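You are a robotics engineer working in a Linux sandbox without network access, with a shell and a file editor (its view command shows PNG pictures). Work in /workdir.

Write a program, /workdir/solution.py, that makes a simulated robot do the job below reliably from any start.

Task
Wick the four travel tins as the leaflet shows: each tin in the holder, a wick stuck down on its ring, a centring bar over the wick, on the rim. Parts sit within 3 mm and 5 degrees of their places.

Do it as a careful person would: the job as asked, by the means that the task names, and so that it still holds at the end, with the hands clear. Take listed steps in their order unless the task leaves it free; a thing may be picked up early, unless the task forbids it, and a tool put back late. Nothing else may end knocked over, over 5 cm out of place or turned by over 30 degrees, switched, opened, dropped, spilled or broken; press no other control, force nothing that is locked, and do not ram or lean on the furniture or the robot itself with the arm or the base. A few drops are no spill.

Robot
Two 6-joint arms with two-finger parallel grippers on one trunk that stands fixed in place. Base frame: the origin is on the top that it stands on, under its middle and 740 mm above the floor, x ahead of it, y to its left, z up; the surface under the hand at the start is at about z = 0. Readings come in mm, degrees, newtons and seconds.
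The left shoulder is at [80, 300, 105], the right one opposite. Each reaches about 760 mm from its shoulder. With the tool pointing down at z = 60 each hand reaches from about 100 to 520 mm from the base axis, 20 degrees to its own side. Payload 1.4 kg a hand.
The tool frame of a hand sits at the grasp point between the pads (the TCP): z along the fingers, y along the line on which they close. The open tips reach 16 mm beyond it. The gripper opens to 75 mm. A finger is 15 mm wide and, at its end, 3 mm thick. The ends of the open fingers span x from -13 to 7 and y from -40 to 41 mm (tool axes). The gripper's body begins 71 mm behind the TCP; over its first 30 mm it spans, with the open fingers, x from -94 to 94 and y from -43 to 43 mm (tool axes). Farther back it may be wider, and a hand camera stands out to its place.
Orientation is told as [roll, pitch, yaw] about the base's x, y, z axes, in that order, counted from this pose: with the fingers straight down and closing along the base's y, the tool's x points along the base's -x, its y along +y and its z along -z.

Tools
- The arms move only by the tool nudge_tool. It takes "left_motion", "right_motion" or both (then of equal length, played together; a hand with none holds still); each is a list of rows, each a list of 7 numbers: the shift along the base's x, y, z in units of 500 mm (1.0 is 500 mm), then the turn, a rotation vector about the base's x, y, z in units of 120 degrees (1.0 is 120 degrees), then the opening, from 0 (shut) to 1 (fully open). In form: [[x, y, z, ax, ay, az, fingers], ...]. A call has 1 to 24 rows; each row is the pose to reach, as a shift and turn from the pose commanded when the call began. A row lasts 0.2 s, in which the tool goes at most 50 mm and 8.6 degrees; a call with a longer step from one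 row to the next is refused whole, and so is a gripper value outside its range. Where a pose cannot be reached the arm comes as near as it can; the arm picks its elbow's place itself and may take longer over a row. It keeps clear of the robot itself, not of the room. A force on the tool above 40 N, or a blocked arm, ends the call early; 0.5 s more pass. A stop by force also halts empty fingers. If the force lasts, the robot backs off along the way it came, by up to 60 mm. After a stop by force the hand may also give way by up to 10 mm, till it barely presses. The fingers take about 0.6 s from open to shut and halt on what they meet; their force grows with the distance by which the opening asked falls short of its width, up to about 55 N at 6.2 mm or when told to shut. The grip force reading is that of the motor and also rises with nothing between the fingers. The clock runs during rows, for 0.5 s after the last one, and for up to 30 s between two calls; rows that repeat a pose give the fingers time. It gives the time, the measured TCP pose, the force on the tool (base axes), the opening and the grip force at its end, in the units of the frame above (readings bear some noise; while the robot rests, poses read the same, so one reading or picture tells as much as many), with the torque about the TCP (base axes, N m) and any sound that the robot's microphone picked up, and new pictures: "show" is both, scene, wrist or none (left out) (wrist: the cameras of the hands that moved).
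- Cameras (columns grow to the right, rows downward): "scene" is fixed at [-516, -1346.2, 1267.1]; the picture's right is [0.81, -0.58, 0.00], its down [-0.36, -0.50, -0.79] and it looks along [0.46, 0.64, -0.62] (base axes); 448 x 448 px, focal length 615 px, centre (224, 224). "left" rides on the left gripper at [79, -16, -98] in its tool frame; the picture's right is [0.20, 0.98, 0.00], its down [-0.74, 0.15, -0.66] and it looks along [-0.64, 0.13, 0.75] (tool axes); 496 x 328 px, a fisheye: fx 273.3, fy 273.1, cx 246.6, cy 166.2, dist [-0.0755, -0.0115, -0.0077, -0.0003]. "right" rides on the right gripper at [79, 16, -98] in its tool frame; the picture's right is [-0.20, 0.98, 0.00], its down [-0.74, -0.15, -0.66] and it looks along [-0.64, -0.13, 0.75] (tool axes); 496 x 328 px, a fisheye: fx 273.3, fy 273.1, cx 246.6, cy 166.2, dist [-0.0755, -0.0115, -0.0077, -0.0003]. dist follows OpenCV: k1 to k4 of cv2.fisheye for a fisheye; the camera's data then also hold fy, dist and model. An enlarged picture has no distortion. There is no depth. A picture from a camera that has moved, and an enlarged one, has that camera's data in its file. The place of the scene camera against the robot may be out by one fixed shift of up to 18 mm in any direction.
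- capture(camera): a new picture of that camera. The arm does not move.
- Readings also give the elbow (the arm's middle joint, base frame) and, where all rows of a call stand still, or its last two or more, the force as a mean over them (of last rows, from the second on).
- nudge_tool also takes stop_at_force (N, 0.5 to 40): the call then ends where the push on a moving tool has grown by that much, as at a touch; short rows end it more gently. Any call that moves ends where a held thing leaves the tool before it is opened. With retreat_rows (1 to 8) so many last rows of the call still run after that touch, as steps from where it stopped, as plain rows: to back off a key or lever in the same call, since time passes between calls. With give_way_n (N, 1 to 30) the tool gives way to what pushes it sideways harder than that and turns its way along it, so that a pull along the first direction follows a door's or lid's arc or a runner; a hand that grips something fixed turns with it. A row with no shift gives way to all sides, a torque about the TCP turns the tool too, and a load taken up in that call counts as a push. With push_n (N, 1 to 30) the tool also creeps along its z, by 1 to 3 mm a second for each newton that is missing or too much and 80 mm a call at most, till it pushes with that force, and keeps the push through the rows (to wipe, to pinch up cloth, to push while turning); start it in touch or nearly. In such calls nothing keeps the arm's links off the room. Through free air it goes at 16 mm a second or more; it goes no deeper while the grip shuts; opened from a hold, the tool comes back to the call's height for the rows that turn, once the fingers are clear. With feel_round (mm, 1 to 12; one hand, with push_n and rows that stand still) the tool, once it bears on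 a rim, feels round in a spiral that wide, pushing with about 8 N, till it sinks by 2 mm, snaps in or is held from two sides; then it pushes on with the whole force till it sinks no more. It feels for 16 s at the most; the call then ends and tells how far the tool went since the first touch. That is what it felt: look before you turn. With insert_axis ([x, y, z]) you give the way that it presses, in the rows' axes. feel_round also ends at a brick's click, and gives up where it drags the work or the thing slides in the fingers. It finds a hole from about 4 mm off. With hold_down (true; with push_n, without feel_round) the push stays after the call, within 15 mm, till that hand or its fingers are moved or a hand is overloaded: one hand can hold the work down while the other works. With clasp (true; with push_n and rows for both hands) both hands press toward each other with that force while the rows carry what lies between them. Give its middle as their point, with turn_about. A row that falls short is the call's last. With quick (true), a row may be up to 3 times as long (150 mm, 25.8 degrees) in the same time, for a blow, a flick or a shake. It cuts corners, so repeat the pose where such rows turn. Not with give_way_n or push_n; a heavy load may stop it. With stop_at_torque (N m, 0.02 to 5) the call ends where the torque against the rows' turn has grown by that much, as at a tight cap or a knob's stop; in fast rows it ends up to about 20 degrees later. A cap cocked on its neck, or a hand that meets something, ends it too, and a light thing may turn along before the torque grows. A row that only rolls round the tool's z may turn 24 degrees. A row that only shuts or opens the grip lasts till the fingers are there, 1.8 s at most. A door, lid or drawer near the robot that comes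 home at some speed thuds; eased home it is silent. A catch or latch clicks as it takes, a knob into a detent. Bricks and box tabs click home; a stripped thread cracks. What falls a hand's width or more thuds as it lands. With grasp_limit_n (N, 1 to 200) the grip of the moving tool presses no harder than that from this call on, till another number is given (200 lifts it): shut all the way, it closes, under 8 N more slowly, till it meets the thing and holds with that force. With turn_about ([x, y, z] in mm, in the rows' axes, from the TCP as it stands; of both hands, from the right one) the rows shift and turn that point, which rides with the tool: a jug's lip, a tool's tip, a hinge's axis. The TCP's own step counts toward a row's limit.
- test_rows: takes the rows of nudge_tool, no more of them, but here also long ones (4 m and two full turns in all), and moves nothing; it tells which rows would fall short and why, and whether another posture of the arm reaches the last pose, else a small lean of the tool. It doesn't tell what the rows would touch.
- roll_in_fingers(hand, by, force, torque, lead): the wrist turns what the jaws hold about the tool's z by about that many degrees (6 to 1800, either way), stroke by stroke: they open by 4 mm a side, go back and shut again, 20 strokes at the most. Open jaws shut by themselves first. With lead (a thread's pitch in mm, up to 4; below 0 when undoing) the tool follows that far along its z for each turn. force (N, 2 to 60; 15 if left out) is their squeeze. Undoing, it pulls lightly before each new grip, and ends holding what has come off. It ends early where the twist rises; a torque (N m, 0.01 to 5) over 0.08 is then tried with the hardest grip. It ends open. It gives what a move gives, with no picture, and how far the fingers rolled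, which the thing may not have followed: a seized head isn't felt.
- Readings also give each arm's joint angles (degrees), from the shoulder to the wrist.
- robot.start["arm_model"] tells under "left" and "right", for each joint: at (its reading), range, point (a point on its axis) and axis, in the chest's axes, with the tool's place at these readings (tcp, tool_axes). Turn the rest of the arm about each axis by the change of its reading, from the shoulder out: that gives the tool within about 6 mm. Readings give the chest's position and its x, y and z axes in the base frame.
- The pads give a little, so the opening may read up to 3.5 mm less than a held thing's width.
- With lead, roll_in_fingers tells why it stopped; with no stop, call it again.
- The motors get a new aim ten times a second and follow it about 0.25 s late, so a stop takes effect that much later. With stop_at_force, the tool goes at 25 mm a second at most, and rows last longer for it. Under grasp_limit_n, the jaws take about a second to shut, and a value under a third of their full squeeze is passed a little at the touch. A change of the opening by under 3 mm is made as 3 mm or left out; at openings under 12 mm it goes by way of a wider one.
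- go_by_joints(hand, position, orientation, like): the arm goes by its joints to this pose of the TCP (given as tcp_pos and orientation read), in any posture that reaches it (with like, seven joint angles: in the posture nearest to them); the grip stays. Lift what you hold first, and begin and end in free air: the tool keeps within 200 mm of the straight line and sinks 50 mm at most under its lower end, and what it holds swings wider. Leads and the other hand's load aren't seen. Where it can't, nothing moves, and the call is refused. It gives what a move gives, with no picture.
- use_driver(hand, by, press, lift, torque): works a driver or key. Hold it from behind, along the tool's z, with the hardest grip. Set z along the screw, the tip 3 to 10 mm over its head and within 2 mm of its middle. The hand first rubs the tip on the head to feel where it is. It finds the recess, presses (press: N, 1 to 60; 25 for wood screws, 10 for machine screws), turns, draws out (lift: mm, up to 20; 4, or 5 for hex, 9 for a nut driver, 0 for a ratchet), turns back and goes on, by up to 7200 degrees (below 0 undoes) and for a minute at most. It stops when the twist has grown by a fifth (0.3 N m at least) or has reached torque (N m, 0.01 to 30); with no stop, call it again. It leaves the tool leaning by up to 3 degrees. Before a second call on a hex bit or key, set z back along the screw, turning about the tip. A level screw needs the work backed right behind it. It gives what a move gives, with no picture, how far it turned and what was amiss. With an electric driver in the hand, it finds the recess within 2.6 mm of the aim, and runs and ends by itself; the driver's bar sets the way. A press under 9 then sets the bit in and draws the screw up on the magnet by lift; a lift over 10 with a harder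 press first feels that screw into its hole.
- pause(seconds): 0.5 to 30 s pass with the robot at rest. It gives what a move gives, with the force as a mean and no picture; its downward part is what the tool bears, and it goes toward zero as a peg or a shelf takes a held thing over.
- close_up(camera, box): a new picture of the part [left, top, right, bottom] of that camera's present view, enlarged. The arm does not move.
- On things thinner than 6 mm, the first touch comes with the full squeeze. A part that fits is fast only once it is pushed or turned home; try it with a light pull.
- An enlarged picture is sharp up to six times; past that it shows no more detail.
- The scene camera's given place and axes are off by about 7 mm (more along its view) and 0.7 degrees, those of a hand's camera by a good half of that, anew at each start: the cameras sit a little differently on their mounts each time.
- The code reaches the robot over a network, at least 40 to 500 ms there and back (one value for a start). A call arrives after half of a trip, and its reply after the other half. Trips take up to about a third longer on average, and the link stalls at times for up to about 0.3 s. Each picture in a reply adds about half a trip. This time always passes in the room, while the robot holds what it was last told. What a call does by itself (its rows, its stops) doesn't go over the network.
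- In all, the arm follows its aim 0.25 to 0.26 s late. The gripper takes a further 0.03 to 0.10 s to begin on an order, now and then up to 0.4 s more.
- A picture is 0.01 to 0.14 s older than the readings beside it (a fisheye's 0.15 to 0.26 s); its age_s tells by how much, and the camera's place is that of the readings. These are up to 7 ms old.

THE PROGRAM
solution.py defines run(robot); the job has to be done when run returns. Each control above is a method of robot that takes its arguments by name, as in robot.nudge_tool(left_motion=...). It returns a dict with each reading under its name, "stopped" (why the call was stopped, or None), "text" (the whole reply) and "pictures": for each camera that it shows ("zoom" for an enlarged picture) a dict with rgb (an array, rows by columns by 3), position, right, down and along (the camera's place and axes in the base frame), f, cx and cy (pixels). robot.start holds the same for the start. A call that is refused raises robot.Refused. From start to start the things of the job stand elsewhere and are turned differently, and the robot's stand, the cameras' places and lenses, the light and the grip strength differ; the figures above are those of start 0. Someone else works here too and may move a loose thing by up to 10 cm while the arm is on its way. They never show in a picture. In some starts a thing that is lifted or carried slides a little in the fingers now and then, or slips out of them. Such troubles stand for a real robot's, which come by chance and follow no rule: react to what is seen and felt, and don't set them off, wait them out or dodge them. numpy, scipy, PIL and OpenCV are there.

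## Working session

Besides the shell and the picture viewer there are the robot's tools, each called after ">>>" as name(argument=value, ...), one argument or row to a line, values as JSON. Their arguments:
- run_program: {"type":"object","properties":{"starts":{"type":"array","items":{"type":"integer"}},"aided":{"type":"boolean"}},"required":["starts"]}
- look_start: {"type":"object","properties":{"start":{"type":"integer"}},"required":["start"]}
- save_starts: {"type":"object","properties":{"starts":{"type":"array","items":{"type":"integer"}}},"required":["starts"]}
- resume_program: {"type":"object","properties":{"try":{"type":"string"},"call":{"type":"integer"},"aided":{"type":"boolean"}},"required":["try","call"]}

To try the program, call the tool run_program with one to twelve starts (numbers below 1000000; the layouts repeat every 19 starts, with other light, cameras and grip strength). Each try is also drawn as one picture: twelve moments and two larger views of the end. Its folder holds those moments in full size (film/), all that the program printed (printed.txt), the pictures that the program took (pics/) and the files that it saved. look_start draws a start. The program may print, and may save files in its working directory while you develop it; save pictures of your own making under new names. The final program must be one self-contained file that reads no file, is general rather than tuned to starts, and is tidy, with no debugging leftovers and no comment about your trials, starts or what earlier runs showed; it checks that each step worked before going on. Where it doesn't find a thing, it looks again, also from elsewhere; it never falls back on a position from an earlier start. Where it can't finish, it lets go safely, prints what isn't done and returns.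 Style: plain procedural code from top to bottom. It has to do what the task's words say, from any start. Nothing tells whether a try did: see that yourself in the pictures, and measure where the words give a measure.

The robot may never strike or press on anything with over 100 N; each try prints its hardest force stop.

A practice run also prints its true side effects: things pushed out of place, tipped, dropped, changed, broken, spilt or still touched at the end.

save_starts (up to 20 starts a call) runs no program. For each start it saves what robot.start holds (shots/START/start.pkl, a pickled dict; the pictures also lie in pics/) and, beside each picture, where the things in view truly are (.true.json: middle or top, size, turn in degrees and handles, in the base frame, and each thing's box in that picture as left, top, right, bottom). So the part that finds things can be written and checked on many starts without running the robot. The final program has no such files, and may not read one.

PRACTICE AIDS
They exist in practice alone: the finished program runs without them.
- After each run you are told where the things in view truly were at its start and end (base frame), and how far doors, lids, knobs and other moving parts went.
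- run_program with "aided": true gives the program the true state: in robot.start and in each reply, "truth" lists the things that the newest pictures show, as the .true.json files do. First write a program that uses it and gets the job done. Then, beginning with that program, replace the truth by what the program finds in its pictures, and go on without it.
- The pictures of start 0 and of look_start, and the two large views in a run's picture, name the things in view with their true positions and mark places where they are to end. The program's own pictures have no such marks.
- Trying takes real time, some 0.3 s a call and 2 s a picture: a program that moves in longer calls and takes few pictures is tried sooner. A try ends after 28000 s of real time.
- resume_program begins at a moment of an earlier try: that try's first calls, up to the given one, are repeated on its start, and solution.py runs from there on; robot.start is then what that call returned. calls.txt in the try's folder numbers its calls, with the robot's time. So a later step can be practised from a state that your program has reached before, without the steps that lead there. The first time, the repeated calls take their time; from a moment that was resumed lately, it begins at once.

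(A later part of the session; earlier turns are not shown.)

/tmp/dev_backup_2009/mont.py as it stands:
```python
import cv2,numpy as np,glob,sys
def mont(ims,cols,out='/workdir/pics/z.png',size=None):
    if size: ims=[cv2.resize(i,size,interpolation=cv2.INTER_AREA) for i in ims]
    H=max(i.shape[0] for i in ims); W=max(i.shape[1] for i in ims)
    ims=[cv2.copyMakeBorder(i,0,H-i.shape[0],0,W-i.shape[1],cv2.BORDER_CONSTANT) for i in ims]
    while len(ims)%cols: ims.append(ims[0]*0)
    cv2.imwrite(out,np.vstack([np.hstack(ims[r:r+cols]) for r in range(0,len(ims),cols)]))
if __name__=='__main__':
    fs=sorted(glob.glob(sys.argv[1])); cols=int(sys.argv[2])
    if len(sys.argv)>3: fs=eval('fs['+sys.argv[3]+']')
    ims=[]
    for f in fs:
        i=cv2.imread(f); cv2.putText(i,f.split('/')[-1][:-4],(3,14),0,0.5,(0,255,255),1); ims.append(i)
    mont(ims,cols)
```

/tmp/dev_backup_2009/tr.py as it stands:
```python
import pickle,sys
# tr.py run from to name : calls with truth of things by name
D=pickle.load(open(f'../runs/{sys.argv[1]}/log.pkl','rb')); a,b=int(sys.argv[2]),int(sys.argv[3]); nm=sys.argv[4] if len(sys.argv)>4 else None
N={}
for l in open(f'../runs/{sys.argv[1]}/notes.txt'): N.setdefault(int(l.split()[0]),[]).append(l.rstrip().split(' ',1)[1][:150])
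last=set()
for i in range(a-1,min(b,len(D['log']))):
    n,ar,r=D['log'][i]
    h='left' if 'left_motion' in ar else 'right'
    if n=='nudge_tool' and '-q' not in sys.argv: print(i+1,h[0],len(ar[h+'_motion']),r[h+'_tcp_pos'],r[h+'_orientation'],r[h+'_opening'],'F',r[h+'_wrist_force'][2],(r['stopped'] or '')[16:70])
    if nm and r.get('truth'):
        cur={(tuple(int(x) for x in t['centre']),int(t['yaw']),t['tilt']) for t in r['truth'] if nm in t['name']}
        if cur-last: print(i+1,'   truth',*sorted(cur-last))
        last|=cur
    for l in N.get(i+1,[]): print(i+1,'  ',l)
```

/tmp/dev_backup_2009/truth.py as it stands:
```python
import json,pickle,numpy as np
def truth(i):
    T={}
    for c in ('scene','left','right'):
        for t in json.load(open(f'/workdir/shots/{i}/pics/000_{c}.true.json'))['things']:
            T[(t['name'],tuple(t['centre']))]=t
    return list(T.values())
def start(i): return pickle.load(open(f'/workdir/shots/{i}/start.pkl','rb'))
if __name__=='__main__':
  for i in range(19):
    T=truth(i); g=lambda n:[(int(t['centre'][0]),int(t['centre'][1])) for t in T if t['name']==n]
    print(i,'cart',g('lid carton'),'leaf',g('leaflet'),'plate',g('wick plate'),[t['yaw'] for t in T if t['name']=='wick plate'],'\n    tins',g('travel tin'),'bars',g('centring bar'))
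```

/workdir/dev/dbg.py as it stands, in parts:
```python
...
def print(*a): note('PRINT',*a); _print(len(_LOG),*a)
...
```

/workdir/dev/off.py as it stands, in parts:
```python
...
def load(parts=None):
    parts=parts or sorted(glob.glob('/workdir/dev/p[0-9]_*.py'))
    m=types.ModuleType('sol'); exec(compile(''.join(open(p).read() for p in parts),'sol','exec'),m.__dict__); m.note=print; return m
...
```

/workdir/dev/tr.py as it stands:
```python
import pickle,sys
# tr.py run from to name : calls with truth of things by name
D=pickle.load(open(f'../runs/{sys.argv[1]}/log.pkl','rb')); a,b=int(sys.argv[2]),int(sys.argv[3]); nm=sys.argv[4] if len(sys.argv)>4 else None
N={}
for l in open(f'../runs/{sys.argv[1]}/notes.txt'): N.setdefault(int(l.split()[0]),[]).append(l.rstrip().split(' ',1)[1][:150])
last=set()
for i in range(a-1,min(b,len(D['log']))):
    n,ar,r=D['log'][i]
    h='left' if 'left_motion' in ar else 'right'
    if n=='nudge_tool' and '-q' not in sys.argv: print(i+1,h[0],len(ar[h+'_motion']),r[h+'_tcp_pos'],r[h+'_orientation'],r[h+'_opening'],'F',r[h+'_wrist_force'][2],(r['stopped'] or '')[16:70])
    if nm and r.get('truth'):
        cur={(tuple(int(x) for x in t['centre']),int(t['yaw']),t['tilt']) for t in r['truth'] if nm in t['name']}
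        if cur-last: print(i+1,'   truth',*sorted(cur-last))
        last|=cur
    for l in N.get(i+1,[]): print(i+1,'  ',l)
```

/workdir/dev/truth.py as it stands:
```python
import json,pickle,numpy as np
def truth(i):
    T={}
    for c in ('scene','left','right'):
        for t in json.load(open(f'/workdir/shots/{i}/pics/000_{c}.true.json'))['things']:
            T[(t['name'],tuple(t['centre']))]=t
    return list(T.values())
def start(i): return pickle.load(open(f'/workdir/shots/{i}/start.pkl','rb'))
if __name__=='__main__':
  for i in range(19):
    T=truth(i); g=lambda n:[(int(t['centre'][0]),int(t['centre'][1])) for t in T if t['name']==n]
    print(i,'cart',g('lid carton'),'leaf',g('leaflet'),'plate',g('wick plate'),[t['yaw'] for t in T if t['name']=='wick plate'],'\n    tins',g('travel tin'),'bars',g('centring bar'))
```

```bash
cd /workdir/dev; export OMP_NUM_THREADS=1 OPENBLAS_NUM_THREADS=1; python3 tr.py 052_start186 170 196 'travel tin' | cut -c1-220; echo; python3 tr.py 052_start183 148 162 'travel tin' | cut -c1-220
```

```text
170    truth ((317, -129, 43), -159, 7) ((319, -310, 25), 113, 0) ((319, -220, 25), 173, 0) ((320, -39, 25), -115, 0)
170    v56 t225 holder [ 0.5  0.5 -0.3  0.   0.   0.1]
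171    v57 t225 held 0.40 [ 0.6 -0.5  1.6  0.1  0.9 -1.4]
171    v57 t225 held 0.77 [ 1.  -0.7 -0.2  0.2  6.1 -4.2]
171    v57 t225 aim 17 [ 2.   0.4  0.5 -4.9 -4.3  0.1]
172 l 1 [313.7, -152.3, 63.6] [4.3, -29.1, -65.1] 56.4 F -0.4 
172    truth ((318, -125, 41), -159, 1)
173    v58 t227 holder [-0.3 -0.1  0.3 -0.  -0.  -0.1]
174    v59 t227 held 0.73 [ 0.   0.1 -0.1 -0.   0.2 -0.4]
174    v59 t227 aim 17 [-1.  -1.5  1.9 -0.2 -0.2  0. ]
175 l 1 [312.4, -154.3, 64.9] [4.3, -29.3, -65.3] 56.4 F 0.0 
175    truth ((317, -127, 43), -159, 1)
176 l 1 [312.0, -153.9, 61.2] [4.3, -29.2, -65.4] 56.4 F 0.4 
176    truth ((317, -127, 39), -159, 1)
177 l 1 [312.2, -153.0, 59.4] [4.3, -29.5, -65.0] 56.4 F -0.3 
177    truth ((317, -126, 37), -159, 1)
178 l 1 [313.6, -154.3, 58.3] [4.8, -29.4, -65.0] 56.4 F -0.8 
178    truth ((319, -128, 36), -158, 1)
178    v59 t231 crept [ 1.3 -0.4  9.7  0.1 -0.4  0.3]
179 l 1 [314.3, -157.1, 48.0] [4.6, -30.0, -65.3] 56.4 F 6.2 
179    truth ((319, -131, 27), -159, 4)
179    v59 t232 lower False [ 1.8 -3.5 -0.8 -0.5 -0.4 -0.1] [-0.2, -0.8, 6.2]
180 l 1 [313.8, -156.5, 46.7] [4.6, -30.2, -65.2] 56.4 F 9.3 
180    truth ((319, -130, 26), -159, 2)
180    v59 t233 lower False [ 1.4 -3.  -2.2 -0.7 -0.5  0. ] [0.7, 0.2, 9.3]
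181 l 1 [313.1, -156.3, 44.9] [4.1, -30.1, -65.0] 56.4 F 11.4 
181    truth ((319, -130, 25), -159, 1)
181    v59 t234 lower False [ 0.4 -2.8 -3.9 -0.8 -0.1  0. ] [-0.7, 3.0, 11.4]
182 l 2 [317.4, -154.6, 46.6] [4.7, -30.3, -65.1] 69.6 F 4.6  (left hand): the force on the tool passed its limit a
182    truth ((320, -130, 25), -159, 0)
182    v59 t235 STOPPED stopped in row 1 (left hand): the force on the tool passed its limit at 40 N (the readings are from after the stop); the commanded po
182    v59 t235 PRINT Trying again: the left hand was stopped on its way.
182    v59 t235 travel 0.38
183 l 4 [289.8, -109.7, 156.3] [4.6, -29.6, -64.8] 74.6 F 0.5 
184 l 6 [190.7, 67.5, 181.0] [1.1, -10.8, -65.5] 74.6 F 1.1 
185 l 14 [275.0, 454.6, 181.2] [1.4, -10.7, 30.2] 74.6 F 0.8 
186 l 4 [180.0, 536.9, 179.3] [1.6, -10.4, 58.4] 74.6 F 0.7 
186    v59 t244 travel 0.11
187 r 14 [322.8, -160.9, 97.0] [2.7, -12.7, 36.1] 74.6 F 0.2 
188 r 1 [309.4, -134.1, 88.7] [2.7, -13.2, 42.6] 74.6 F 0.3 
190    v61 t248 share tin 0.92
190    v61 t248 sits 1.00 [0.3 0.4 0.5] 0.29 0 tin
190    v61 t248 PLAN wick right [460. -56.] 60 17 [ 305.3 -309.9] 0
191 r 2 [308.9, -133.8, 88.4] [2.7, -13.2, 43.0] 23.8 F -0.6 
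191    v61 t253 travel 0.11
192 r 6 [455.7, -62.8, 127.4] [1.7, -20.0, 60.0] 23.8 F 1.9 
193    v62 t255 size_up 0.90 [ 0.8 -2.  -0.5  0.   0.6 -0.9]
194 r 1 [457.0, -63.0, 116.7] [2.0, -19.8, 59.6] 23.8 F 0.2 
195 r 2 [463.6, -52.4, 78.0] [1.9, -20.3, 59.4] 23.8 F -0.2 
196    v63 t259 size_up 0.93 [ 1.2  4.1 -3.8  0.2  0.2 -0.1]

148 r 14 [315.4, -228.4, 97.7] [0.5, -2.2, 50.2] 74.9 F 0.3 
148    truth ((320, -310, 25), 64, 0) ((321, -219, 31), -98, 15) ((352, 182, 19), 150, 0) ((427, 67, 19), -178, 0)
149 r 1 [315.8, -227.6, 86.4] [0.4, -2.2, 50.3] 74.9 F 1.2 
150    v56 t210 shift [0. 0. 0.] 277.25
151 r 1 [318.3, -226.7, 71.5] [0.8, -2.1, 50.7] 74.9 F 0.7 
152 r 1 [318.8, -226.0, 44.1] [0.7, -2.3, 50.7] 74.9 F -0.1 
152    v56 t213 reached [-0.4 -0.6 -2.   0.  -0.   0.2]
153 r 2 [319.5, -225.6, 43.8] [0.9, -2.5, 50.8] 56.8 F -0.3 
154 r 1 [318.3, -227.0, 58.5] [0.8, -2.5, 50.6] 56.8 F -2.0 
154    truth ((319, -220, 45), -98, 15)
155 r 4 [318.7, -226.0, 103.7] [0.9, -2.5, 50.7] 56.8 F -0.8 
155    truth ((320, -220, 91), -98, 14)
155    v56 t218 release [ 180.9 -560.5   31.8] [0.0, 0.0, 1.0] [0.17, 0.0, -0.98]
155    v56 t218 travel 0.16
156 r 11 [205.3, -554.3, 84.0] [2.0, 12.3, -14.6] 56.4 F -1.7 
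156    truth ((200, -565, 60), -162, 0)
157 r 2 [203.4, -553.0, 49.7] [2.5, 13.3, -13.8] 38.3 F -0.4  (right hand): the held thing left the tool; the comma
157    truth ((201, -552, 19), -163, 0)
157    v56 t223 STOPPED stopped in row 2 (right hand): the held thing left the tool; the commanded pose is now the measured one
157    v56 t223 PRINT Trying again: the right hand was stopped on its way.
158 r 2 [204.1, -551.8, 91.5] [2.4, 13.3, -13.6] 13.2 F -0.5 
158    truth ((201, -548, 19), -162, 0)
158    v56 t224 release [ 180.9 -560.5   31.8] [0.0, 0.0, 1.0] [0.17, 0.0, -0.98]
158    v56 t224 travel 0.16
159 r 1 [205.3, -554.3, 84.9] [2.1, 12.8, -14.5] 0.0 F 0.3 
159    v56 t225 PRINT Trying again: the tin slipped out of the fingers.
160 r 2 [205.6, -554.3, 84.4] [2.1, 12.9, -14.4] 30.0 F 0.4 
161 r 2 [208.6, -557.0, 112.7] [2.0, 12.8, -14.3] 30.0 F -1.7 
162 r 2 [209.1, -557.3, 113.3] [2.1, 12.4, -14.4] 74.9 F -0.1 
162    v56 t228 travel 0.17
```

```bash
cd /workdir/dev; export OMP_NUM_THREADS=1 OPENBLAS_NUM_THREADS=1; grep "TRIAL" ../runs/052_start185/notes.txt | cut -c1-330 | head -8;  python3 tr.py 052_start185 500 585 'centring' -q | cut -c1-200 | tail -50
```

```text
491 v128 t638 TRIAL {'v': 'C', 'side': 2.9, 'loosened': True, 'hand': 'right', 'tilt': 11, 'g': [8.3], 'm': 1, 'stuck': True, 'true': [[21, -5, 66], [20, -6, 26], [20, -6, -1]], 'k': 0, 'index': 0, 'n0': 426, 'n1': 457, 't0': [1, 1, 1], 't1': [26, 26, 26], 'offs': [0.27, 0.43, 0.31]}
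566 v148 t729 TRIAL {'v': 'C', 'side': -2.8, 'loosened': False, 'hand': 'right', 'tilt': 11, 'g': [9.2], 'm': 1, 'stuck': True, 'true': [[21, -5, -1], [21, -5, 49], [21, -6, 1]], 'k': 1, 'index': 1, 'n0': 508, 'n1': 534, 't0': [0, 0, 0], 't1': [28, 28, 28], 'offs': [0.22, 0.31, 0.25]}
658 v174 t837 TRIAL {'v': 'C', 'side': 0.5, 'loosened': True, 'hand': 'right', 'tilt': 11, 'g': [8.9, 10.8], 'm': 2, 'stuck': True, 'true': [[21, -5, 68], [20, -4, -78], [20, -3, 0]], 'k': 2, 'index': 2, 'n0': 580, 'n1': 622, 't0': [1, 1, 1], 't1': [27, 27, 27], 'offs': [0.22, 0.53, 0.68]}
722 v190 t918 TRIAL {'v': 'C', 'side': -2.2, 'loosened': True, 'hand': 'right', 'tilt': 11, 'g': [18.5], 'm': 1, 'stuck': True, 'true': [[20, -4, -5], [21, -4, 68], [20, -4, 0]], 'k': 3, 'index': 3, 'n0': 674, 'n1': 688, 't0': [2, 3, 2], 't1': [27, 35, 27], 'offs': [0.24, 0.42, 0.28]}
780 v206 t989 TRIAL {'v': 'R', 'side': 1.9, 'loosened': False, 'hand': 'right', 'tilt': 11, 'g': [11.7], 'm': 1, 'stuck': True, 'true': [[21, -4, 66], [21, -5, 27], [19, -5, 0]], 'k': 4, 'index': 0, 'n0': 736, 'n1': 749, 't0': [0, 0, 0], 't1': [27, 28, 27], 'offs': [0.33, 0.04, 0.35]}
795 v209 t1012 TRIAL FAIL Setback('a wick and its bar are not seen in their place')
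871 v229 t1101 TRIAL {'v': 'C', 'side': -3.9, 'loosened': True, 'hand': 'right', 'tilt': 11, 'g': [8.7], 'm': 1, 'stuck': True, 'true': [[20, -5, 68], [19, -5, -80], [20, -5, 0]], 'k': 6, 'index': 2, 'n0': 808, 'n1': 838, 't0': [1, 1, 1], 't1': [27, 27, 27], 'offs': [0.44, 0.48, 0.28]}
948 v249 t1198 TRIAL {'v': 'R', 'side': -0.9, 'loosened': True, 'hand': 'right', 'tilt': 11, 'g': [8.7], 'm': 1, 'stuck': True, 'true': [[19, -5, -6], [19, -5, 80], [20, -5, -2]], 'k': 7, 'index': 3, 'n0': 886, 'n1': 916, 't0': [1, 1, 1], 't1': [27, 27, 27], 'offs': [0.16, 0.06, 0.42]}
527    v137 t682 sits 1.00 [ 0.6 -0.3 -0. ] 1.08 1.07 bar
528    v138 t682 share under 0.88
528    v138 t682 sits 1.00 [ 0.4 -0.3  0.1] 0.62 0 wick
530    v138 t688 stick 12.00
533    v139 t690 tin 0.93 [ 0.7  0.2 -0.5 -0.1  0.3  0. ]
533    v139 t690 share bar 0.92
533    v139 t690 sits 1.00 [ 0.6 -0.2  0. ] 1.26 0.93 bar
534    v140 t690 share under 0.91
534    v140 t690 sits 1.00 [ 0.6 -0.7  0. ] 0.76 0 wick
535    v140 t693 travel 0.23
543    truth ((322, -220, 69), -179, 0)
544    truth ((322, -220, 171), -179, 0)
544    v141 t707 TEXT ['right hand out of reach, approached as far as the arm can: row 6 (row 6: joint 4 at its end (1 is at the shoulder); short by 9.0 mm a
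545    truth ((328, -244, 172), 178, 0)
545    v141 t708 TEXT ['right hand out of reach, approached as far as the arm can: row 1 (row 1: joint 4 at its end (1 is at the shoulder); short by 12.0 mm 
547    truth ((357, -569, 235), 142, 28)
548    truth ((358, -570, 236), 142, 28)
549    truth ((309, -528, 222), 142, 13)
549    v141 t713 TEXT ['right hand out of reach, approached as far as the arm can: row 3 (row 3: joint 4 at its end (1 is at the shoulder); short by 6.0 mm a
550    truth ((322, -218, 171), -178, 1)
551    truth ((319, -220, 99), -179, 0)
552    v142 t717 holder [ 0.3 -0.5  0.  -0.  -0.  -0.1]
553    v143 t717 aim 52 [ 0.5  0.2  0.8 -0.  -0.   0. ]
554    truth ((319, -220, 67), -179, 0)
555    v144 t720 holder [ 0.1  0.1  0.1 -0.  -0.   0. ]
556    v145 t720 aim 17 [ 0.6 -0.  -1.5 -0.   0.1 -0. ]
557    truth ((320, -219, 63), -179, 0)
558    truth ((320, -220, 62), -179, 0)
559    truth ((320, -220, 58), -179, 0)
560    truth ((320, -220, 56), -179, 0)
560    v145 t725 crept [ 0.6  0.1  7.9  0.  -0.1 -0. ]
561    truth ((320, -220, 48), -179, 0)
561    v145 t726 lower True [ 0.   0.5 -0.1  0.1 -0.1  0.1] [-1.0, -0.1, 0.3]
565    v147 t729 share tin 0.63
565    v147 t729 sits 1.00 [ 0.6  0.7 -0.5] 0.19 0 tin
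566    v148 t729 tin 0.98 [ 0.7  0.5 -0.5  0.   0.2  0. ]
566    v148 t729 share bar 0.88
566    v148 t729 sits 1.00 [-0.8  0.   0.1] 0.46 1.21 bar
566    v148 t729 TRIAL {'v': 'C', 'side': -2.8, 'loosened': False, 'hand': 'right', 'tilt': 11, 'g': [9.2], 'm': 1, 'stuck': True, 'true': [[21, -5, -1], [21
567    v148 t735 travel 0.22
571    v149 t740 tin 0.90 [ 0.5  0.5 -0.4  0.   0.4  0. ]
574    v150 t743 tin 0.81 [-0.3  1.4 -0.3 -0.1  0.4  0. ]
577    truth ((318, -129, 48), 0, 0)
580    v150 t751 travel 0.22
581    v151 t751 tin 0.91 [ 1.1  0.2 -0.6 -0.1  0.3  0. ]
581    v151 t751 share bar 0.93
581    v151 t751 sits 1.00 [-2.8  1.6  0. ] 1.19 -0.10 bar
582    v152 t751 share under 0.95
582    v152 t751 sits 1.00 [-2.2  1.5  0.2] 0.70 0 wick
582    v152 t751 SHIFT
```

```bash
cd /workdir/dev; export OMP_NUM_THREADS=1 OPENBLAS_NUM_THREADS=1; python3 tr.py 052_start185 781 796 'centring' | cut -c1-200 | tail -50; sed -n 1,330p p5_plan.py
```

```text
781 r 2 [320.7, -309.4, 108.3] [1.4, 4.8, -0.7] 27.0 F -1.2 
781    truth ((311, -203, 52), -153, 57) ((316, -41, 48), -2, 0) ((318, -310, 48), 179, 0) ((319, -130, 48), 0, 0)
781    v206 t995 travel 0.22
782 r 2 [313.1, -309.6, 149.6] [1.3, 4.2, -0.8] 27.0 F 0.1 
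783 r 11 [316.3, -235.9, 150.1] [4.8, -9.6, 73.1] 27.0 F 1.5 
784 r 1 [316.3, -236.0, 142.4] [4.8, -9.6, 73.2] 27.0 F 1.0 
785    v207 t1001 tin 0.80 [-0.3  1.2 -0.3 -0.2  0.2  0. ]
786 r 1 [317.5, -231.6, 119.6] [4.7, -9.8, 73.4] 27.0 F 0.0 
787 r 2 [319.0, -225.9, 89.9] [4.4, -9.6, 73.1] 27.0 F 0.6 
788    v208 t1004 tin 0.79 [-0.4  1.4  0.2 -0.2  0.3  0. ]
789 r 1 [322.3, -226.9, 89.4] [4.5, -9.6, 72.9] 27.0 F 0.2 
790 r 2 [323.3, -227.3, 89.8] [4.6, -9.4, 73.4] 0.0 F -0.1 
791 r 1 [323.4, -227.0, 93.6] [4.7, -9.4, 73.5] 0.0 F -1.3 
792 r 2 [323.5, -227.3, 94.5] [4.6, -9.4, 73.3] 24.0 F -0.4 
793 r 2 [319.9, -236.5, 144.0] [4.7, -9.3, 73.2] 24.0 F -0.8 
793    v208 t1010 travel 0.22
794 r 1 [317.4, -235.9, 142.4] [4.4, -9.6, 73.2] 24.0 F 0.5 
795    v209 t1012 tin 0.82 [-0.3  1.8 -0.4 -0.1  0.2  0. ]
795    v209 t1012 share bar 0
795    v209 t1012 share bar 0
795    v209 t1012 share bar 0
795    v209 t1012 share bar 0
795    v209 t1012 share bar 0
795    v209 t1012 share bar 0
795    v209 t1012 share bar 0
795    v209 t1012 share bar 0
795    v209 t1012 share bar 0
795    v209 t1012 share bar 0
795    v209 t1012 TRIAL FAIL Setback('a wick and its bar are not seen in their place')
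796 r 2 [316.9, -235.2, 142.5] [4.5, -9.5, 73.2] 28.1 F -0.1 
796    v209 t1015 travel 0.22


# ---------------------------------------------------------------- planning

TURNS, TILTS = np.arange(0, 360, 15), np.array([-20, -10, 0, 6, 11, 17, 23, 29, 35])
LEANS = np.array([frame(rotation=turn([side, 0, 0])) @ tool_pose([0, 0, 0], 0, tilt)
                  for side in (-55, -40, -25, -12, 0, 12, 25, 40, 55) for tilt in range(-60, 61, 5)])
NO_WAY, DETOUR = 1000.0, 60.0


def hand_balls(hand, opening):
    """Balls (x, y, z, radius) in the tool's frame that the hand fills."""
    finger = [(2, 2, 13, 3), (-1, 3, 3, 6), (-5, 6, -10, 10), (-11, 10, -28, 17), (-18, 14, -48, 23), (-25, 15, -62, 27)]
    balls = [(x, side * (opening / 2 + y), z, radius) for x, y, z, radius in finger for side in (-1, 1)]
    balls += [(x, side * 18, -92, 31) for x in (-20, -65) for side in (-1, 1)]
    return np.array(balls + [(-44, 0, -135, 40), (-44, 0, -175, 45), (35, 0, -105, 25), (*ARMS[hand]["mount"][:2, 3], -105, 30)])


def leaning_balls(hand, opening):
    """The hand's balls with the room that it needs over the table when it leans far."""
    back = [(-88, side * 26, -58, 16) for side in (-1, 1)]
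    return np.vstack([hand_balls(hand, opening), back]) * [1, 1, 1, 1.25]


def blocks_of(things):
    """What stands on the table, as rows of x, y, yaw, half length, half width, rounding and top."""
    placed = [(WORLD["holder"], (45, 195, 0, HOLDER_TOP)), (WORLD["plate"], (100, 30, 0, PLATE_TOP))]
    placed += [(thing["pose"], block) for thing in things if not thing["fallen"] for block in KINDS[thing["kind"]]["blocks"]]
    blocks = [(*pose[:2, 3], bearing(pose[:, 0]), *block[:3], pose[2, 3] + block[3]) for pose, block in placed]
    for body in (body for thing in things if thing["fallen"] for body in bodies_of(thing)):
        middle, (length, width), yaw = cv2.minAreaRect(body[:, :2].astype(np.float32))
        blocks.append((*middle, yaw, length / 2, width / 2, 0, body[:, 2].max()))
    return blocks


def distances(points, blocks):
    """From each point to each block."""
    x, y, yaw, length, width, rounding, top = np.array(blocks).T
    east, north = points[..., :1] - x, points[..., 1:2] - y
    along = abs(east * np.cos(np.radians(yaw)) + north * np.sin(np.radians(yaw))) - length
    across = abs(north * np.cos(np.radians(yaw)) - east * np.sin(np.radians(yaw))) - width
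    beside = np.hypot(np.maximum(along, 0), np.maximum(across, 0)) - rounding
    above = points[..., 2:] - top
    return np.hypot(np.maximum(beside, 0), np.maximum(above, 0)) + np.minimum(np.maximum(beside, above), 0)


def map_clutter(views):
    """Note how far each place lies from what is neither bare table nor a part of the job."""
    grid, shares = top_view(views, 0, cell=5)
    known = distances(grid, blocks_of(WORLD["things"])).min(-1) < 14
    other = (shares[..., SEEN] - shares[..., GREEN] > 0.6) & ~known
    other = cv2.morphologyEx(other.astype(np.uint8), cv2.MORPH_OPEN, np.ones((11, 11), np.uint8)) > 0
    WORLD["clutter"] = 5 * (distance_transform_edt(~other) - distance_transform_edt(other))
    WORLD["seen"] = shares[..., SEEN]


def from_map(name, points):
    cells = (points[..., :2] - TABLE_MIDDLE + TABLE_HALF) / 5
    return map_coordinates(WORLD[name], np.moveaxis(cells, -1, 0), order=1, mode="nearest")


def crowding(hand, poses, balls, things):
    """For each tool pose a cost for coming near to anything, and the least clearance."""
    points = balls[:, :3] @ poses[:, :3, :3].transpose(0, 2, 1) + poses[:, None, :3, 3]
    other = HANDS[hand == "left"]
    robot = [(*base_of(hand)[:2], 0, 0, 0, 53, 135), (*base_of(other)[:2], 0, 0, 0, 65, 450),
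             (*(base_of(hand) + base_of(other))[:2] / 2 - [60, 0], 0, 0, 0, 50, 600)]
    clear = (distances(points, blocks_of(things) + robot) - balls[:, 3:]).min(1)
    beside = from_map("clutter", points) - balls[:, 3]
    clear = np.c_[clear, (beside + points[..., 2] / 2.7).min(1) - 3]
    cost = np.square(np.maximum(0, 20 - clear)).sum(1) / 8 + np.maximum(0, 25 - beside.min(1)) / 6
    return cost, clear.min(1)


def bottom(poses, balls):
    """For each tool pose, the height of the lowest point of these balls."""
    return (poses[:, 2, :3] @ balls[:, :3].T + poses[:, 2, 3:] - balls[:, 3]).min(1)


def pose_costs(hand, tools, shifts, opening, things):
    """A cost for each tool pose, by its joint limits and its clearance there and at some shifts from there."""
    poses = np.array([tools] * len(shifts))
    for row, shift in zip(poses, shifts):
        row[:, :3, 3] += shift
    angles, margin = posture(hand, poses.reshape(-1, 4, 4))
    cost, clear = crowding(hand, poses.reshape(-1, 4, 4), hand_balls(hand, opening), things)
    cost += np.square(np.maximum(0, 9 - margin)) / 2 + np.square(angles[:, 5] / 40) + NO_WAY * ((margin < 2) | (clear < 0))
    return cost.reshape(len(shifts), -1).max(0)


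def grip_pose(kind, pose, turned, tilt):
    """The tool's pose on an upright thing. Unless in line with a bar, the fingers stay above its arms; on a wick, above its hub."""
    tips = KINDS[kind]["tips"] + 13 * len(bar_over(kind, pose)) if turned % KINDS[kind]["period"] == 0 else ARM_TOP + 2
    pads = tips + 8 * np.cos(np.radians(tilt)) + 6 * abs(np.sin(np.radians(tilt)))
    return tool_pose(pose[:3, 3] + [0, 0, pads], bearing(pose[:, 0]) + turned, tilt) @ frame([0, 0, -8])


def backed_off(tool, by=52):
    return tool @ frame([0, 0, -by])


def staleness(hand, kind, tools):
    """For each tool pose, a cost for the times that this hand has gone for such a thing in about that way."""
    return sum(15 * (np.linalg.norm((tools - tool)[:, :3, 3], axis=1) < 25) * (tools[:, :3, 1] @ tool[:3, 1] > 0.7)
               for tool in ARMS[hand]["tried"][kind])


def grip_costs(hand, kind, pose, things, gap=0):
    """Costs of all turns and tilts of the tool on a thing at this pose, which is carried to or from a gap above it."""
    if np.linalg.norm(pose[:3, 3] - base_of(hand)) > 640:
        return np.full((len(TURNS), len(TILTS)), NO_WAY)
    tools = np.array([grip_pose(kind, pose, turned, tilt) for turned in TURNS for tilt in TILTS])
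    shifts = [0, -52 * tools[:, :3, 2], [0, 0, max(gap, 12)]]
    costs = pose_costs(hand, tools, shifts, KINDS[kind]["opening"], things) + staleness(hand, kind, tools)
    for neighbour in (thing for thing in things if thing["kind"] == kind == "wick"):
        apart = neighbour["pose"][:3, 3] - pose[:3, 3]
        costs += 25 * ((abs(tools[:, :3, 1] @ apart) < 20) & (np.linalg.norm(apart) < 70))
    for bar in bar_over(kind, pose):
        costs += 15 * np.square(tools[:, :3, 0] @ bar["pose"][:3, 0])
    return costs.reshape(len(TURNS), len(TILTS))


def best_grip(kind, taking, putting):
    """The cost, turn and tilt of the best grip for both taking a thing and putting it down, in any of its like turns."""
    like = range(0, len(TURNS), KINDS[kind]["period"] // 15)
    costs = taking + np.min([np.roll(putting, step, 0) for step in like], 0) + np.square((TILTS - KINDS[kind]["tilt"]) / 5)
    costs += 8 * (TURNS % KINDS[kind]["period"] > 0)[:, None]
    turned, tilt = np.unravel_index(costs.argmin(), costs.shape)
    return costs[turned, tilt], TURNS[turned], TILTS[tilt]


def others(thing=None, index=None):
    """All things but this one and those in this pocket."""
    return [each for each in WORLD["things"] if each is not thing and (index is None or each["pocket"] != index)]


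def seat(kind, index, holder=None):
    """The pose that a thing is to have in a pocket."""
    return (WORLD["holder"] if holder is None else holder) @ frame([0, (index - 1.5) * POCKET_PITCH, KINDS[kind]["seat"]])


def plan_transfer(kind, things, pockets):
    """Choose the next thing and its pocket. Gives the hand, the thing, the turn and tilt of the grip, and the pose and pocket to go to."""
    taking = [{hand: grip_costs(hand, kind, thing["pose"], others(thing)) for hand in HANDS} for thing in things]
    putting = [{hand: grip_costs(hand, kind, seat(kind, index), others(index=index), KINDS[kind]["gaps"][0]) for hand in HANDS}
               for index in pockets]
    plans = [[min((*best_grip(kind, source[hand], target[hand]), hand) for hand in HANDS) for target in putting] for source in taking]
    costs = np.array([[plan[0] for plan in row] for row in plans]) + [[10 * thing["failures"]] for thing in things]
    pairs = sorted(zip(*linear_sum_assignment(np.minimum(costs, 2 * DETOUR))), key=lambda pair: costs[pair])
    for row, column in pairs:
        cost, turned, tilt, hand = plans[row][column]
        if cost > DETOUR and kind != "wick":
            detour = plan_detour(things[row], taking[row], putting[column])
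            if detour[0] + DETOUR / 2 < min(cost, NO_WAY):
                return detour[1:]
        if cost < NO_WAY:
            return hand, things[row], turned, tilt, seat(kind, pockets[column]), pockets[column]
    return None


def plan_mending(thing):
    """The plan for taking hold of a thing that sits wrongly in its pocket, or None."""
    kind, index = thing["kind"], thing["pocket"]
    cost, turned, tilt, hand = min((*best_grip(kind, *(grip_costs(hand, kind, pose, others(index=index))
                                                       for pose in (thing["pose"], seat(kind, index)))), hand) for hand in HANDS)
    return (hand, thing, turned, tilt, seat(kind, index), index) if cost < NO_WAY else None


def free_places(thing, hands):
    """Poses on bare table for setting a thing down, those handiest to these hands first."""
    places = np.array([(x, y, 0.0) for x in range(100, 480, 20) for y in range(-600, 600, 20)])
    room = np.minimum(distances(places, blocks_of(others(thing))).min(1), from_map("clutter", places) - 20)
    cost = sum(np.square((np.linalg.norm(places - base_of(hand), axis=1) - 310) / 60) for hand in hands)
    cost += np.square(np.maximum(0, 85 - room) / 10)
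    cost += NO_WAY * ((room < 50) | (from_map("seen", places) < 0.9))
    poses = []
    while not poses or (cost.min() < NO_WAY and len(poses) < 3):
        place = places[cost.argmin()]
        poses.append(frame(place, turn([0, 0, bearing(place - base_of(hands[-1]))])))
        cost[np.linalg.norm(places - place, axis=1) < 70] = np.inf
    return poses


def plan_detour(thing, taking, putting):
    """The best plan for setting a thing down on the way, to be taken anew; its cost comes first."""
    kind, plans = thing["kind"], [(NO_WAY,)]
    for giver in (hand for hand in HANDS if taking[hand].min() < NO_WAY):
        taker = min(HANDS, key=lambda hand: best_grip(kind, 0, putting[hand])[0])
        for pose in free_places(thing, (giver, taker)):
            cost, turned, tilt = best_grip(kind, taking[giver], grip_costs(giver, kind, pose, others(thing), 40))
            cost += best_grip(kind, grip_costs(taker, kind, pose, others(thing)), putting[taker])[0]
            plans.append((cost, giver, thing, turned, tilt, pose, None))
    return min(plans, key=lambda plan: plan[0])


def best_putting(hand, pose, index, gap):
    """Of the like turns of a pose, the one in which the hand can best put down what it holds."""
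    thing = ARMS[hand]["held"]
    poses = np.array([pose @ frame(rotation=turn([0, 0, angle])) for angle in range(0, 360, KINDS[thing["kind"]]["period"])])
    tools = poses @ inverse(thing["grip"])
    costs = pose_costs(hand, tools, [0, -52 * tools[:, :3, 2], [0, 0, gap]], KINDS[thing["kind"]]["opening"], others(thing, index))
    if costs.min() > 1.5 * NO_WAY:
        raise Setback(f"the {thing['kind']} cannot be put down as it is held")
    return poses[costs.argmin()]


def release_costs(hand, kind, holds):
    """For each hold on a thing and each lean of the tool, a cost for setting a thing down so, and the tool's height for it."""
    ups = LEANS[:, 2, :3]
    body = np.vstack(KINDS[kind]["bodies"]) @ holds[:, :3, :3].transpose(0, 2, 1) + holds[:, None, :3, 3]
    touching = -(body @ ups.T).min(1)
    heights = np.maximum(touching, -bottom(LEANS, leaning_balls(hand, KINDS[kind]["opening"])))
    lean = np.degrees(np.arccos(np.clip(holds[:, :3, 2] @ ups.T, -1, 1)))
    if kind == "bar":
        lean += np.maximum(0, abs(holds[:, :3, 0] @ ups.T) - 0.2) * lean
    return 20 * lean / SHAPES[kind]["topples"] + np.square((heights - touching) / 4) + 25 * (1 + ups[:, 2]), heights


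def plan_righting(thing):
    """The hand, its opening and the tool's pose for taking a fallen thing so that it can be stood up, or None."""
    kind, plans = thing["kind"], []
    tools = thing["pose"] @ np.array([pads @ tool_pose([0, 0, 0], turned, sign * tilt) @ frame([0, 0, -depth])
                                      for pads, depth, turns, least, most in SHAPES[kind]["holds"]
                                      for turned in turns for tilt in range(least, most + 1, 10) for sign in (-1, 1)])
    tools = tools[(tools[:, 2, 2] < -0.6) & (abs(tools[:, 2, 1]) < 0.8)]
    for hand, opening in product(HANDS if len(tools) else (), SHAPES[kind]["openings"]):
        balls = leaning_balls(hand, opening)
        tips = balls[:2, :3] @ tools[:, :3, :3].transpose(0, 2, 1) + tools[:, None, :3, 3]
        rise = np.maximum(0, (ground(tips) + 3.5 - tips[..., 2]).max(1))
        raised = np.array([shifted(tool, [0, 0, min(by, 5)]) for tool, by in zip(tools, rise)])
        costs = pose_costs(hand, raised, [0, -52 * tools[:, :3, 2]], opening, others(thing)) / 2 + staleness(hand, kind, raised)
        costs += NO_WAY * (bottom(raised, balls) < -0.5) + np.minimum(rise, 5) + 40 * np.square(tools[:, 2, 1]) + 25 * (1 + tools[:, 2, 2])
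        costs += release_costs(hand, kind, np.linalg.inv(raised) @ thing["pose"])[0].min(1) + 3 * (KINDS[kind]["opening"] - opening)
        plans.append((costs.min(), hand, opening, raised[costs.argmin()]))
    plans = [plan for plan in plans if plan[0] < NO_WAY / 2]
    return min(plans, key=lambda plan: plan[0])[1:] if plans else None


def best_release(hand):
    """The tool's pose for setting the held thing down on bare table: upright, or else nearly, its top not away from the arm."""
    thing = ARMS[hand]["held"]
    kind, plans = thing["kind"], []
    (costs,), (heights,) = release_costs(hand, kind, thing["grip"][None])
    places = free_places(thing, [hand])
    for lean in np.argsort(costs)[:12]:
        offset = apply(LEANS[lean] @ thing["grip"], middle_of(kind))
        tools = np.array([place @ frame(rotation=turn([0, 0, heading])) @ shifted(LEANS[lean], [*-offset[:2], heights[lean]])
                          for place in places for heading in TURNS])
        total = costs[lean] + pose_costs(hand, tools, [0, -52 * tools[:, :3, 2], [0, 0, 50]], KINDS[kind]["opening"], others(thing))
        total += 40 * np.maximum(0, ((tools @ thing["grip"])[:, :3, 2] * unit(tools[:, :3, 3] - base_of(hand)))[:, :2].sum(1))
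        plans.append((total.min(), tools[total.argmin()]))
    return min(plans, key=lambda plan: plan[0])[1]


def outlooks_round(place):
    """The hand whose camera can best see a place from all sides, and up to four poses for that."""
    rounds = []
    headings, tilts = np.array(list(product(TURNS, (-5, 5, 15, 25, 40)))).T
    tools = np.array([tool_pose([*place[:2], 15], heading, tilt) @ frame([40, 0, -160]) for heading, tilt in zip(headings, tilts)])
    for hand in HANDS:
        costs = pose_costs(hand, tools, [0], 75, others()) + np.square((tilts - 8) / 7)
        chosen, total = [], 0
        while len(chosen) < 4 and costs.min() < NO_WAY:
            chosen.append(costs.argmin())
            total += costs.min()
            costs = costs + np.maximum(0, 75 - abs(wrap(headings - headings[chosen[-1]])))
        outlooks = sorted(tools[chosen], key=lambda tool: posture(hand, tool)[0][0, 5])
        total += NO_WAY * (4 - len(chosen)) + 20 * ARMS[hand]["parked"] + np.linalg.norm(place - base_of(hand)) / 3
        rounds.append((total, hand, outlooks))
    return min(rounds, key=lambda each: each[0])[1:]


def swing(hand, angles):
    """Go to these joint readings, turning all joints evenly."""
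    start = read_angles(hand)
    poses = forward(hand, np.linspace(start, angles, 9))[0]
    steps = np.array([difference(*pair) for pair in zip(poses[1:], poses)])
    count = 8 * max(np.linalg.norm(steps[:, :3], axis=1).max() / 36, np.linalg.norm(steps[:, 3:], axis=1).max() / 7)
    follow(hand, forward(hand, np.linspace(start, angles, int(count) + 2)[1:])[0])


def drawn_in(hand, pose, height, pull):
    """Joint readings for a pose that is raised to a height and pulled towards the middle of the arm's reach."""
    out = (pose[:3, 3] - base_of(hand)) * [1, 1, 0]
    shift = unit(out) * np.clip(270 - np.linalg.norm(out), -pull, pull) + [0, 0, max(0, height - pose[2, 3])]
    limits = ARMS[hand]["range"]
    return np.clip(posture(hand, shifted(pose, shift))[0][0], limits[:, 0] + 2.5, limits[:, 1] - 2.5)


def travel(hand, goal):
    """Go to a pose by the best of several routes over what stands on the table."""
    arm = ARMS[hand]
    arm["parked"] = False
    balls = hand_balls(hand, WORLD["now"][hand + "_opening"])
    if arm["held"]:
        load = apply(arm["held"]["grip"], np.vstack(KINDS[arm["held"]["kind"]]["bodies"]))
        balls = np.vstack([balls, np.c_[load, np.ones(len(load))]])
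    start, end = read_angles(hand), drawn_in(hand, goal, 0, 0)
    note("travel", float(np.linalg.norm((true_poses(hand, end[None], arm["errors"])[0] - goal)[:3, 3])))
    if np.linalg.norm((true_poses(hand, end[None], arm["errors"])[0] - goal)[:3, 3]) > 40:
        raise Setback(f"the {hand} hand does not reach its goal")
    routes = [[start, end]]
    for height in (0, 105, 150, 205):
        first, last = ([drawn_in(hand, pose, height, pull) for pull in (0, 50, 150)] for pose in (true_pose(hand), goal))
        routes += [[start, a, *corner, b, end] for a in first for b in last
                   for corner in ([], [np.r_[a[0], b[1:]]], [np.r_[b[0], a[1:]]])]

    def route_cost(route):
        counts = [int(abs(b - a).max() / 2.5) + 2 for a, b in zip(route, route[1:])]
        angles = np.vstack([np.linspace(a, b, count) for a, b, count in zip(route, route[1:], counts)])
        poses = true_poses(hand, angles, arm["errors"])
        cost, clear = crowding(hand, poses, balls, others(arm["held"]))
        cost += np.square(np.maximum(0, 48 - bottom(poses, balls))) / 8 + np.maximum(0, 38 - angles[:, 2]) + 200 * (clear < 4)
        steps = np.linalg.norm(np.diff(poses[:, :3, 3], axis=0), axis=1) + np.linalg.norm(np.diff(poses[:, :3, 0], axis=0), axis=1) * 80
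        return steps @ (2 + cost[1:]) + 60 * len(route)

    for angles in min(routes, key=route_cost)[1:]:
        if abs(angles - read_angles(hand)).max() > 1:
            swing(hand, angles)
        if abs(angles - read_angles(hand)).max() > 15:
            raise Setback(f"the {hand} arm was held up on its way")
```

```bash
cd /workdir/dev; export OMP_NUM_THREADS=1 OPENBLAS_NUM_THREADS=1; python3 - <<'E'
import pickle,numpy as np
D=pickle.load(open('../runs/052_start185/log.pkl','rb')); last=None
for i,(n,a,r) in enumerate(D['log']):
    if 560<i<785 and r.get('truth'):
        b=[(tuple(t['centre']),t['tilt']) for t in r['truth'] if ('centring' in t['name'] or 'tabbed' in t['name']) and abs(t['centre'][1]+215)<25]
        if b and b!=last: print(i+1,n,b,r['right_tcp_pos'] if 'right_tcp_pos' in r else ''); last=b
E
```

```text
562 nudge_tool [((321.0, -219.0, 55.0), 0), ((320.0, -220.0, 48.0), 0)] [319.4, -224.0, 57.3]
640 nudge_tool [((315.0, -206.0, 46.0), 48), ((311.0, -203.0, 52.0), 57)] [318.0, -140.4, 108.9]
```

```bash
cd /workdir/dev; export OMP_NUM_THREADS=1 OPENBLAS_NUM_THREADS=1; python3 tr.py 052_start185 618 642 | cut -c1-250
```

```text
618 r 7 [320.9, -137.8, 103.4] [3.7, -8.5, 73.5] 1.9 F 13.7 
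618    v164 t793 stick 13.70
619 r 3 [320.0, -137.2, 98.2] [4.1, -8.0, 73.4] 24.0 F -0.2 
620 r 2 [316.7, -141.4, 147.4] [3.9, -8.1, 73.5] 24.0 F -0.2 
621    v165 t796 tin 0.93 [ 0.4  0.8 -0.5 -0.1  0.4  0. ]
621    v165 t796 share bar 0.89
621    v165 t796 sits 1.00 [-0.6  1.9 -0. ] 1.25 0.11 bar
622    v166 t796 share under 0.83
622    v166 t796 sits 1.00 [-0.6  1.5 -0.1] 0.38 0 wick
623 r 2 [317.4, -141.6, 148.5] [3.8, -8.3, 73.4] 75.1 F 0.3 
623    v166 t798 travel 7.03
624 r 11 [329.6, -139.4, 145.7] [0.2, 3.0, -1.0] 75.1 F -0.3 
626 r 2 [321.1, -140.5, 99.2] [-1.0, 4.6, -0.9] 75.1 F 0.3 
627 r 1 [320.6, -137.8, 97.9] [-1.3, 4.5, -1.3] 75.1 F 0.1 
628 r 1 [320.7, -138.0, 99.0] [-1.3, 4.5, -1.3] 75.1 F -1.1 
629 r 3 [320.5, -137.7, 60.5] [-1.2, 4.4, -1.3] 75.1 F 0.1 
630 r 1 [320.3, -139.0, 58.9] [-1.2, 4.5, -0.9] 75.1 F -0.1 
631 r 2 [320.5, -139.1, 59.1] [-1.1, 4.5, -1.0] 57.0 F -0.4 
632 r 4 [320.8, -138.4, 77.5] [-1.1, 4.5, -0.9] 57.0 F -0.7 
633 r 7 [322.1, -138.5, 147.6] [-1.1, 4.4, -0.9] 57.0 F -0.6 
633    v167 t812 TEXT ['right hand out of reach, approached as far as the arm can: row 4 (row 4: joint 4 at its end (1 is at the shoulder); short by 7.0 mm a
634 r 11 [329.8, -161.1, 150.0] [-0.8, 4.0, -3.3] 57.0 F 0.0 
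634    v167 t813 TEXT ['right hand out of reach, approached as far as the arm can: row 1 (row 1: joint 4 at its end (1 is at the shoulder); short by 12.0 mm 
636 r 13 [342.7, -539.9, 228.4] [0.1, -23.5, -40.0] 57.0 F -1.3 
638 r 4 [312.7, -510.8, 223.6] [0.5, -13.6, -40.1] 57.0 F -1.8 
638    v167 t819 TEXT ['right hand out of reach, approached as far as the arm can: row 2 (row 2: joint 4 at its end (1 is at the shoulder); short by 16.0 mm 
639 r 12 [357.0, -432.3, 207.4] [1.9, -10.0, -31.3] 57.0 F 1.1 
639    v167 t820 TEXT ['right hand out of reach, approached as far as the arm can: row 3 (row 3: joint 4 at its end (1 is at the shoulder); short by 11.0 mm 
640 r 11 [318.0, -140.4, 108.9] [-1.6, 4.6, -1.1] 57.0 F -1.5 
641    v168 t823 holder [-0.1  0.7 -0.1  0.1  0.  -0. ]
642    v169 t823 aim 52 [ 2.7  2.3  2.3  0.5 -0.1 -0. ]
```

```bash
cd /workdir/dev; export OMP_NUM_THREADS=1 OPENBLAS_NUM_THREADS=1; cat audit.py; cat off.py; cat ../runs/048_start163/printed.txt; grep -n "examined\|PLAN\|PRINT" ../runs/048_start163/notes.txt | head -30 | cut -c1-200
```

```text
# dev only: tip each finished tin about its bar's long axis and read the true tilts
def audit():
    out=[]; _print('OFF',[[round(float(t['off']),1) for t in in_pocket(i).values()] for i in range(4)],'presses',sum('PLAN press' in n for n in _NOTES))
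    for index in range(4):
        th=in_pocket(index)
        if 'wick' not in th: out.append('-'); continue
        try:
            pose=shifted(seat('tin',index),[0,0,8]); plans=[]
            for hand in HANDS:
                c=grip_costs(hand,'tin',pose,others(index=index),60)+np.square((TILTS-5)/5)
                plans+=[(c[t,k],hand,TURNS[t],TILTS[k]) for t in (0,12) for k in range(len(TILTS))]
            _,hand,turned,tilt=min(plans); tool=grip_pose('tin',pose,turned,tilt)
            park(HANDS[hand=='left']); set_fingers(hand,75); travel(hand,shifted(tool,[0,0,85]))
            sight_holder(look(hand)); settle(hand,shifted(tool,[0,0,40]),1); move(hand,tool,15); settle(hand,tool,0.8)
            tin=th['tin']; tin['pose']=seat('tin',index); ARMS[hand]['opening']=0; play(hand,[read_pose(hand)]*2,grasp_limit_n=20)
            tin['grip']=inverse(true_pose(hand))@tin['pose']; ARMS[hand]['held']=tin
            WORLD['things']=[t for t in WORLD['things'] if t['pocket']!=index or t is tin]; tin['pocket']=None
            move(hand,shifted(true_pose(hand),[0,0,20]),5); move(hand,shifted(true_pose(hand),[0,0,110]),20)
            def truth():
                T=call('capture',camera=hand)['truth']; p=tin['pose'][:3,3]
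                near={k:[t for t in T if n in t['name'] and np.linalg.norm(np.array(t['centre'])-p)<85] for k,n in (('tin','travel tin'),('wick','tabbed'),('bar','centring'))}
                return {k:v[0] if v else None for k,v in near.items()}
            a=posture(hand,about_base(hand,260,-55,200,0,0))[0][0]; a[5]=read_angles(hand)[5]; a[3]=np.clip(a[3]-tilt*np.cos(np.radians(a[5])),-85,85); swing(hand,a)
            t0=truth()
            C=np.array([[*a[:3],x,y,z] for x in range(-80,80,3) for y in range(60,121,6) for z in range(-110,111,10)]); P=true_poses(hand,C,ARMS[hand]['errors'])@tin['grip']
            cost=abs(P[:,2,2]-np.cos(np.radians(72)))*3+abs(P[:,2,0])*3+abs(C-a).sum(1)/2000; b=C[cost.argmin()]
            m=a.copy(); m[4:]=b[4:]; swing(hand,m); swing(hand,b); call('pause',seconds=1); t1=truth()
            def show(t): return '/'.join('x' if v is None else str(v['tilt']) for v in t.values())
            d=None if not(t1['tin'] and t1['wick']) else round(float(np.linalg.norm(np.array(t1['tin']['centre'])-t1['wick']['centre'])))
            look_closer(hand,apply(tin['pose'],cylinder(40,0,95)))
            out.append('stuck' if d and d<33 and abs(t1['tin']['tilt']-t1['wick']['tilt'])<3 else f"{show(t1)} d{d}"); note('AUDIT',index,show(t0),show(t1),d)
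            swing(hand,m); swing(hand,a); set_down(hand)
        except Setback as s:
            out.append(str(s)); 
            try: free_hands()
            except Setback: pass
    _print('AUDIT',' | '.join(out))
_report=report
def report():
    _report(); audit(); withdraw()
"""offline helpers"""
import sys,pickle,types,glob,time,numpy as np,cv2
from truth import start,truth
from mont import mont
from scipy.ndimage import gaussian_filter
def load(parts=None):
    parts=parts or sorted(glob.glob('/workdir/dev/p[0-9]_*.py'))
    m=types.ModuleType('sol'); exec(compile(''.join(open(p).read() for p in parts),'sol','exec'),m.__dict__); m.note=print; return m
def init(m,S):
    st=start(S%19); m.WORLD.clear(); m.WORLD.update(robot=types.SimpleNamespace(start=st),now=st,things=[],plate=m.frame([0,0,-1000]))
    for h in m.HANDS: m.set_up_arm(h)
def views(path):
    D=pickle.load(open(path+'/log.pkl','rb'))
    for v in D['views']:
        if v['rgb'].ndim<3: v['rgb']=cv2.imdecode(v['rgb'],1)
        v['image']=gaussian_filter(v['rgb'].astype(np.float32),(.6,.6,0)); v.pop('classes',None)
    return D
def dots(m,view,P,im=None,sc=1.5,col=(255,0,255)):
    if im is None: im=cv2.resize(view['rgb'][:,:,::-1],None,fx=sc,fy=sc,interpolation=cv2.INTER_CUBIC)
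    for q in m.project(view,P):
        if np.all(np.abs(q)<3000): cv2.circle(im,(int((q[0]*sc-.5)*16),int((q[1]*sc-.5)*16)),14,col,-1,cv2.LINE_AA,4)
    return im
PAL=np.array([[60,130,40],[200,200,200],[60,170,210],[0,0,0],[0,0,0]],np.float32)
def paint(sh): return np.clip(sh[...,:5]@PAL+(1-sh[...,5:])*[90,0,60],0,255).astype(np.uint8)
np.set_printoptions(suppress=True,linewidth=200,precision=2)
150 Trying again: the tin is not where it was.
clock 2447.1 calls 1530 views 360 cpu 153
2:62 v25 t92 PLAN tin left [334. 180.] 345 6 [300.3 -35.1] 3
17:88 v33 t143 PLAN tin right [218.  58.] 75 6 [ 306.6 -215. ] 1
32:119 v41 t192 PLAN tin right [112.  70.] 90 6 [ 309.7 -304.9] 0
46:145 v49 t231 PLAN tin left [530. 126.] 315 23 [ 303.4 -125. ] 2
50:150 v50 t242 PRINT Trying again: the tin is not where it was.
59:167 v58 t274 examined tin 110.20 [624.9 113.7  -1. ] 1.25 1.16
60:167 v58 t274 PLAN wick right [ 426. -188.] 45 17 [300.3 -35.1] 3
78:195 v63 t328 PLAN wick right [ 434. -142.] 45 17 [ 306.6 -215. ] 1
95:217 v68 t362 PLAN wick right [442. -94.] 45 17 [ 309.7 -304.9] 0
111:237 v73 t394 PLAN bar right [ 330. -450.] 180 6 [ 309.7 -304.9] 0
126:262 v78 t430 PLAN bar right [ 362. -572.] 180 6 [ 306.6 -215. ] 1
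141:288 v83 t473 PLAN bar right [ 216. -434.] 0 6 [300.3 -35.1] 3
```

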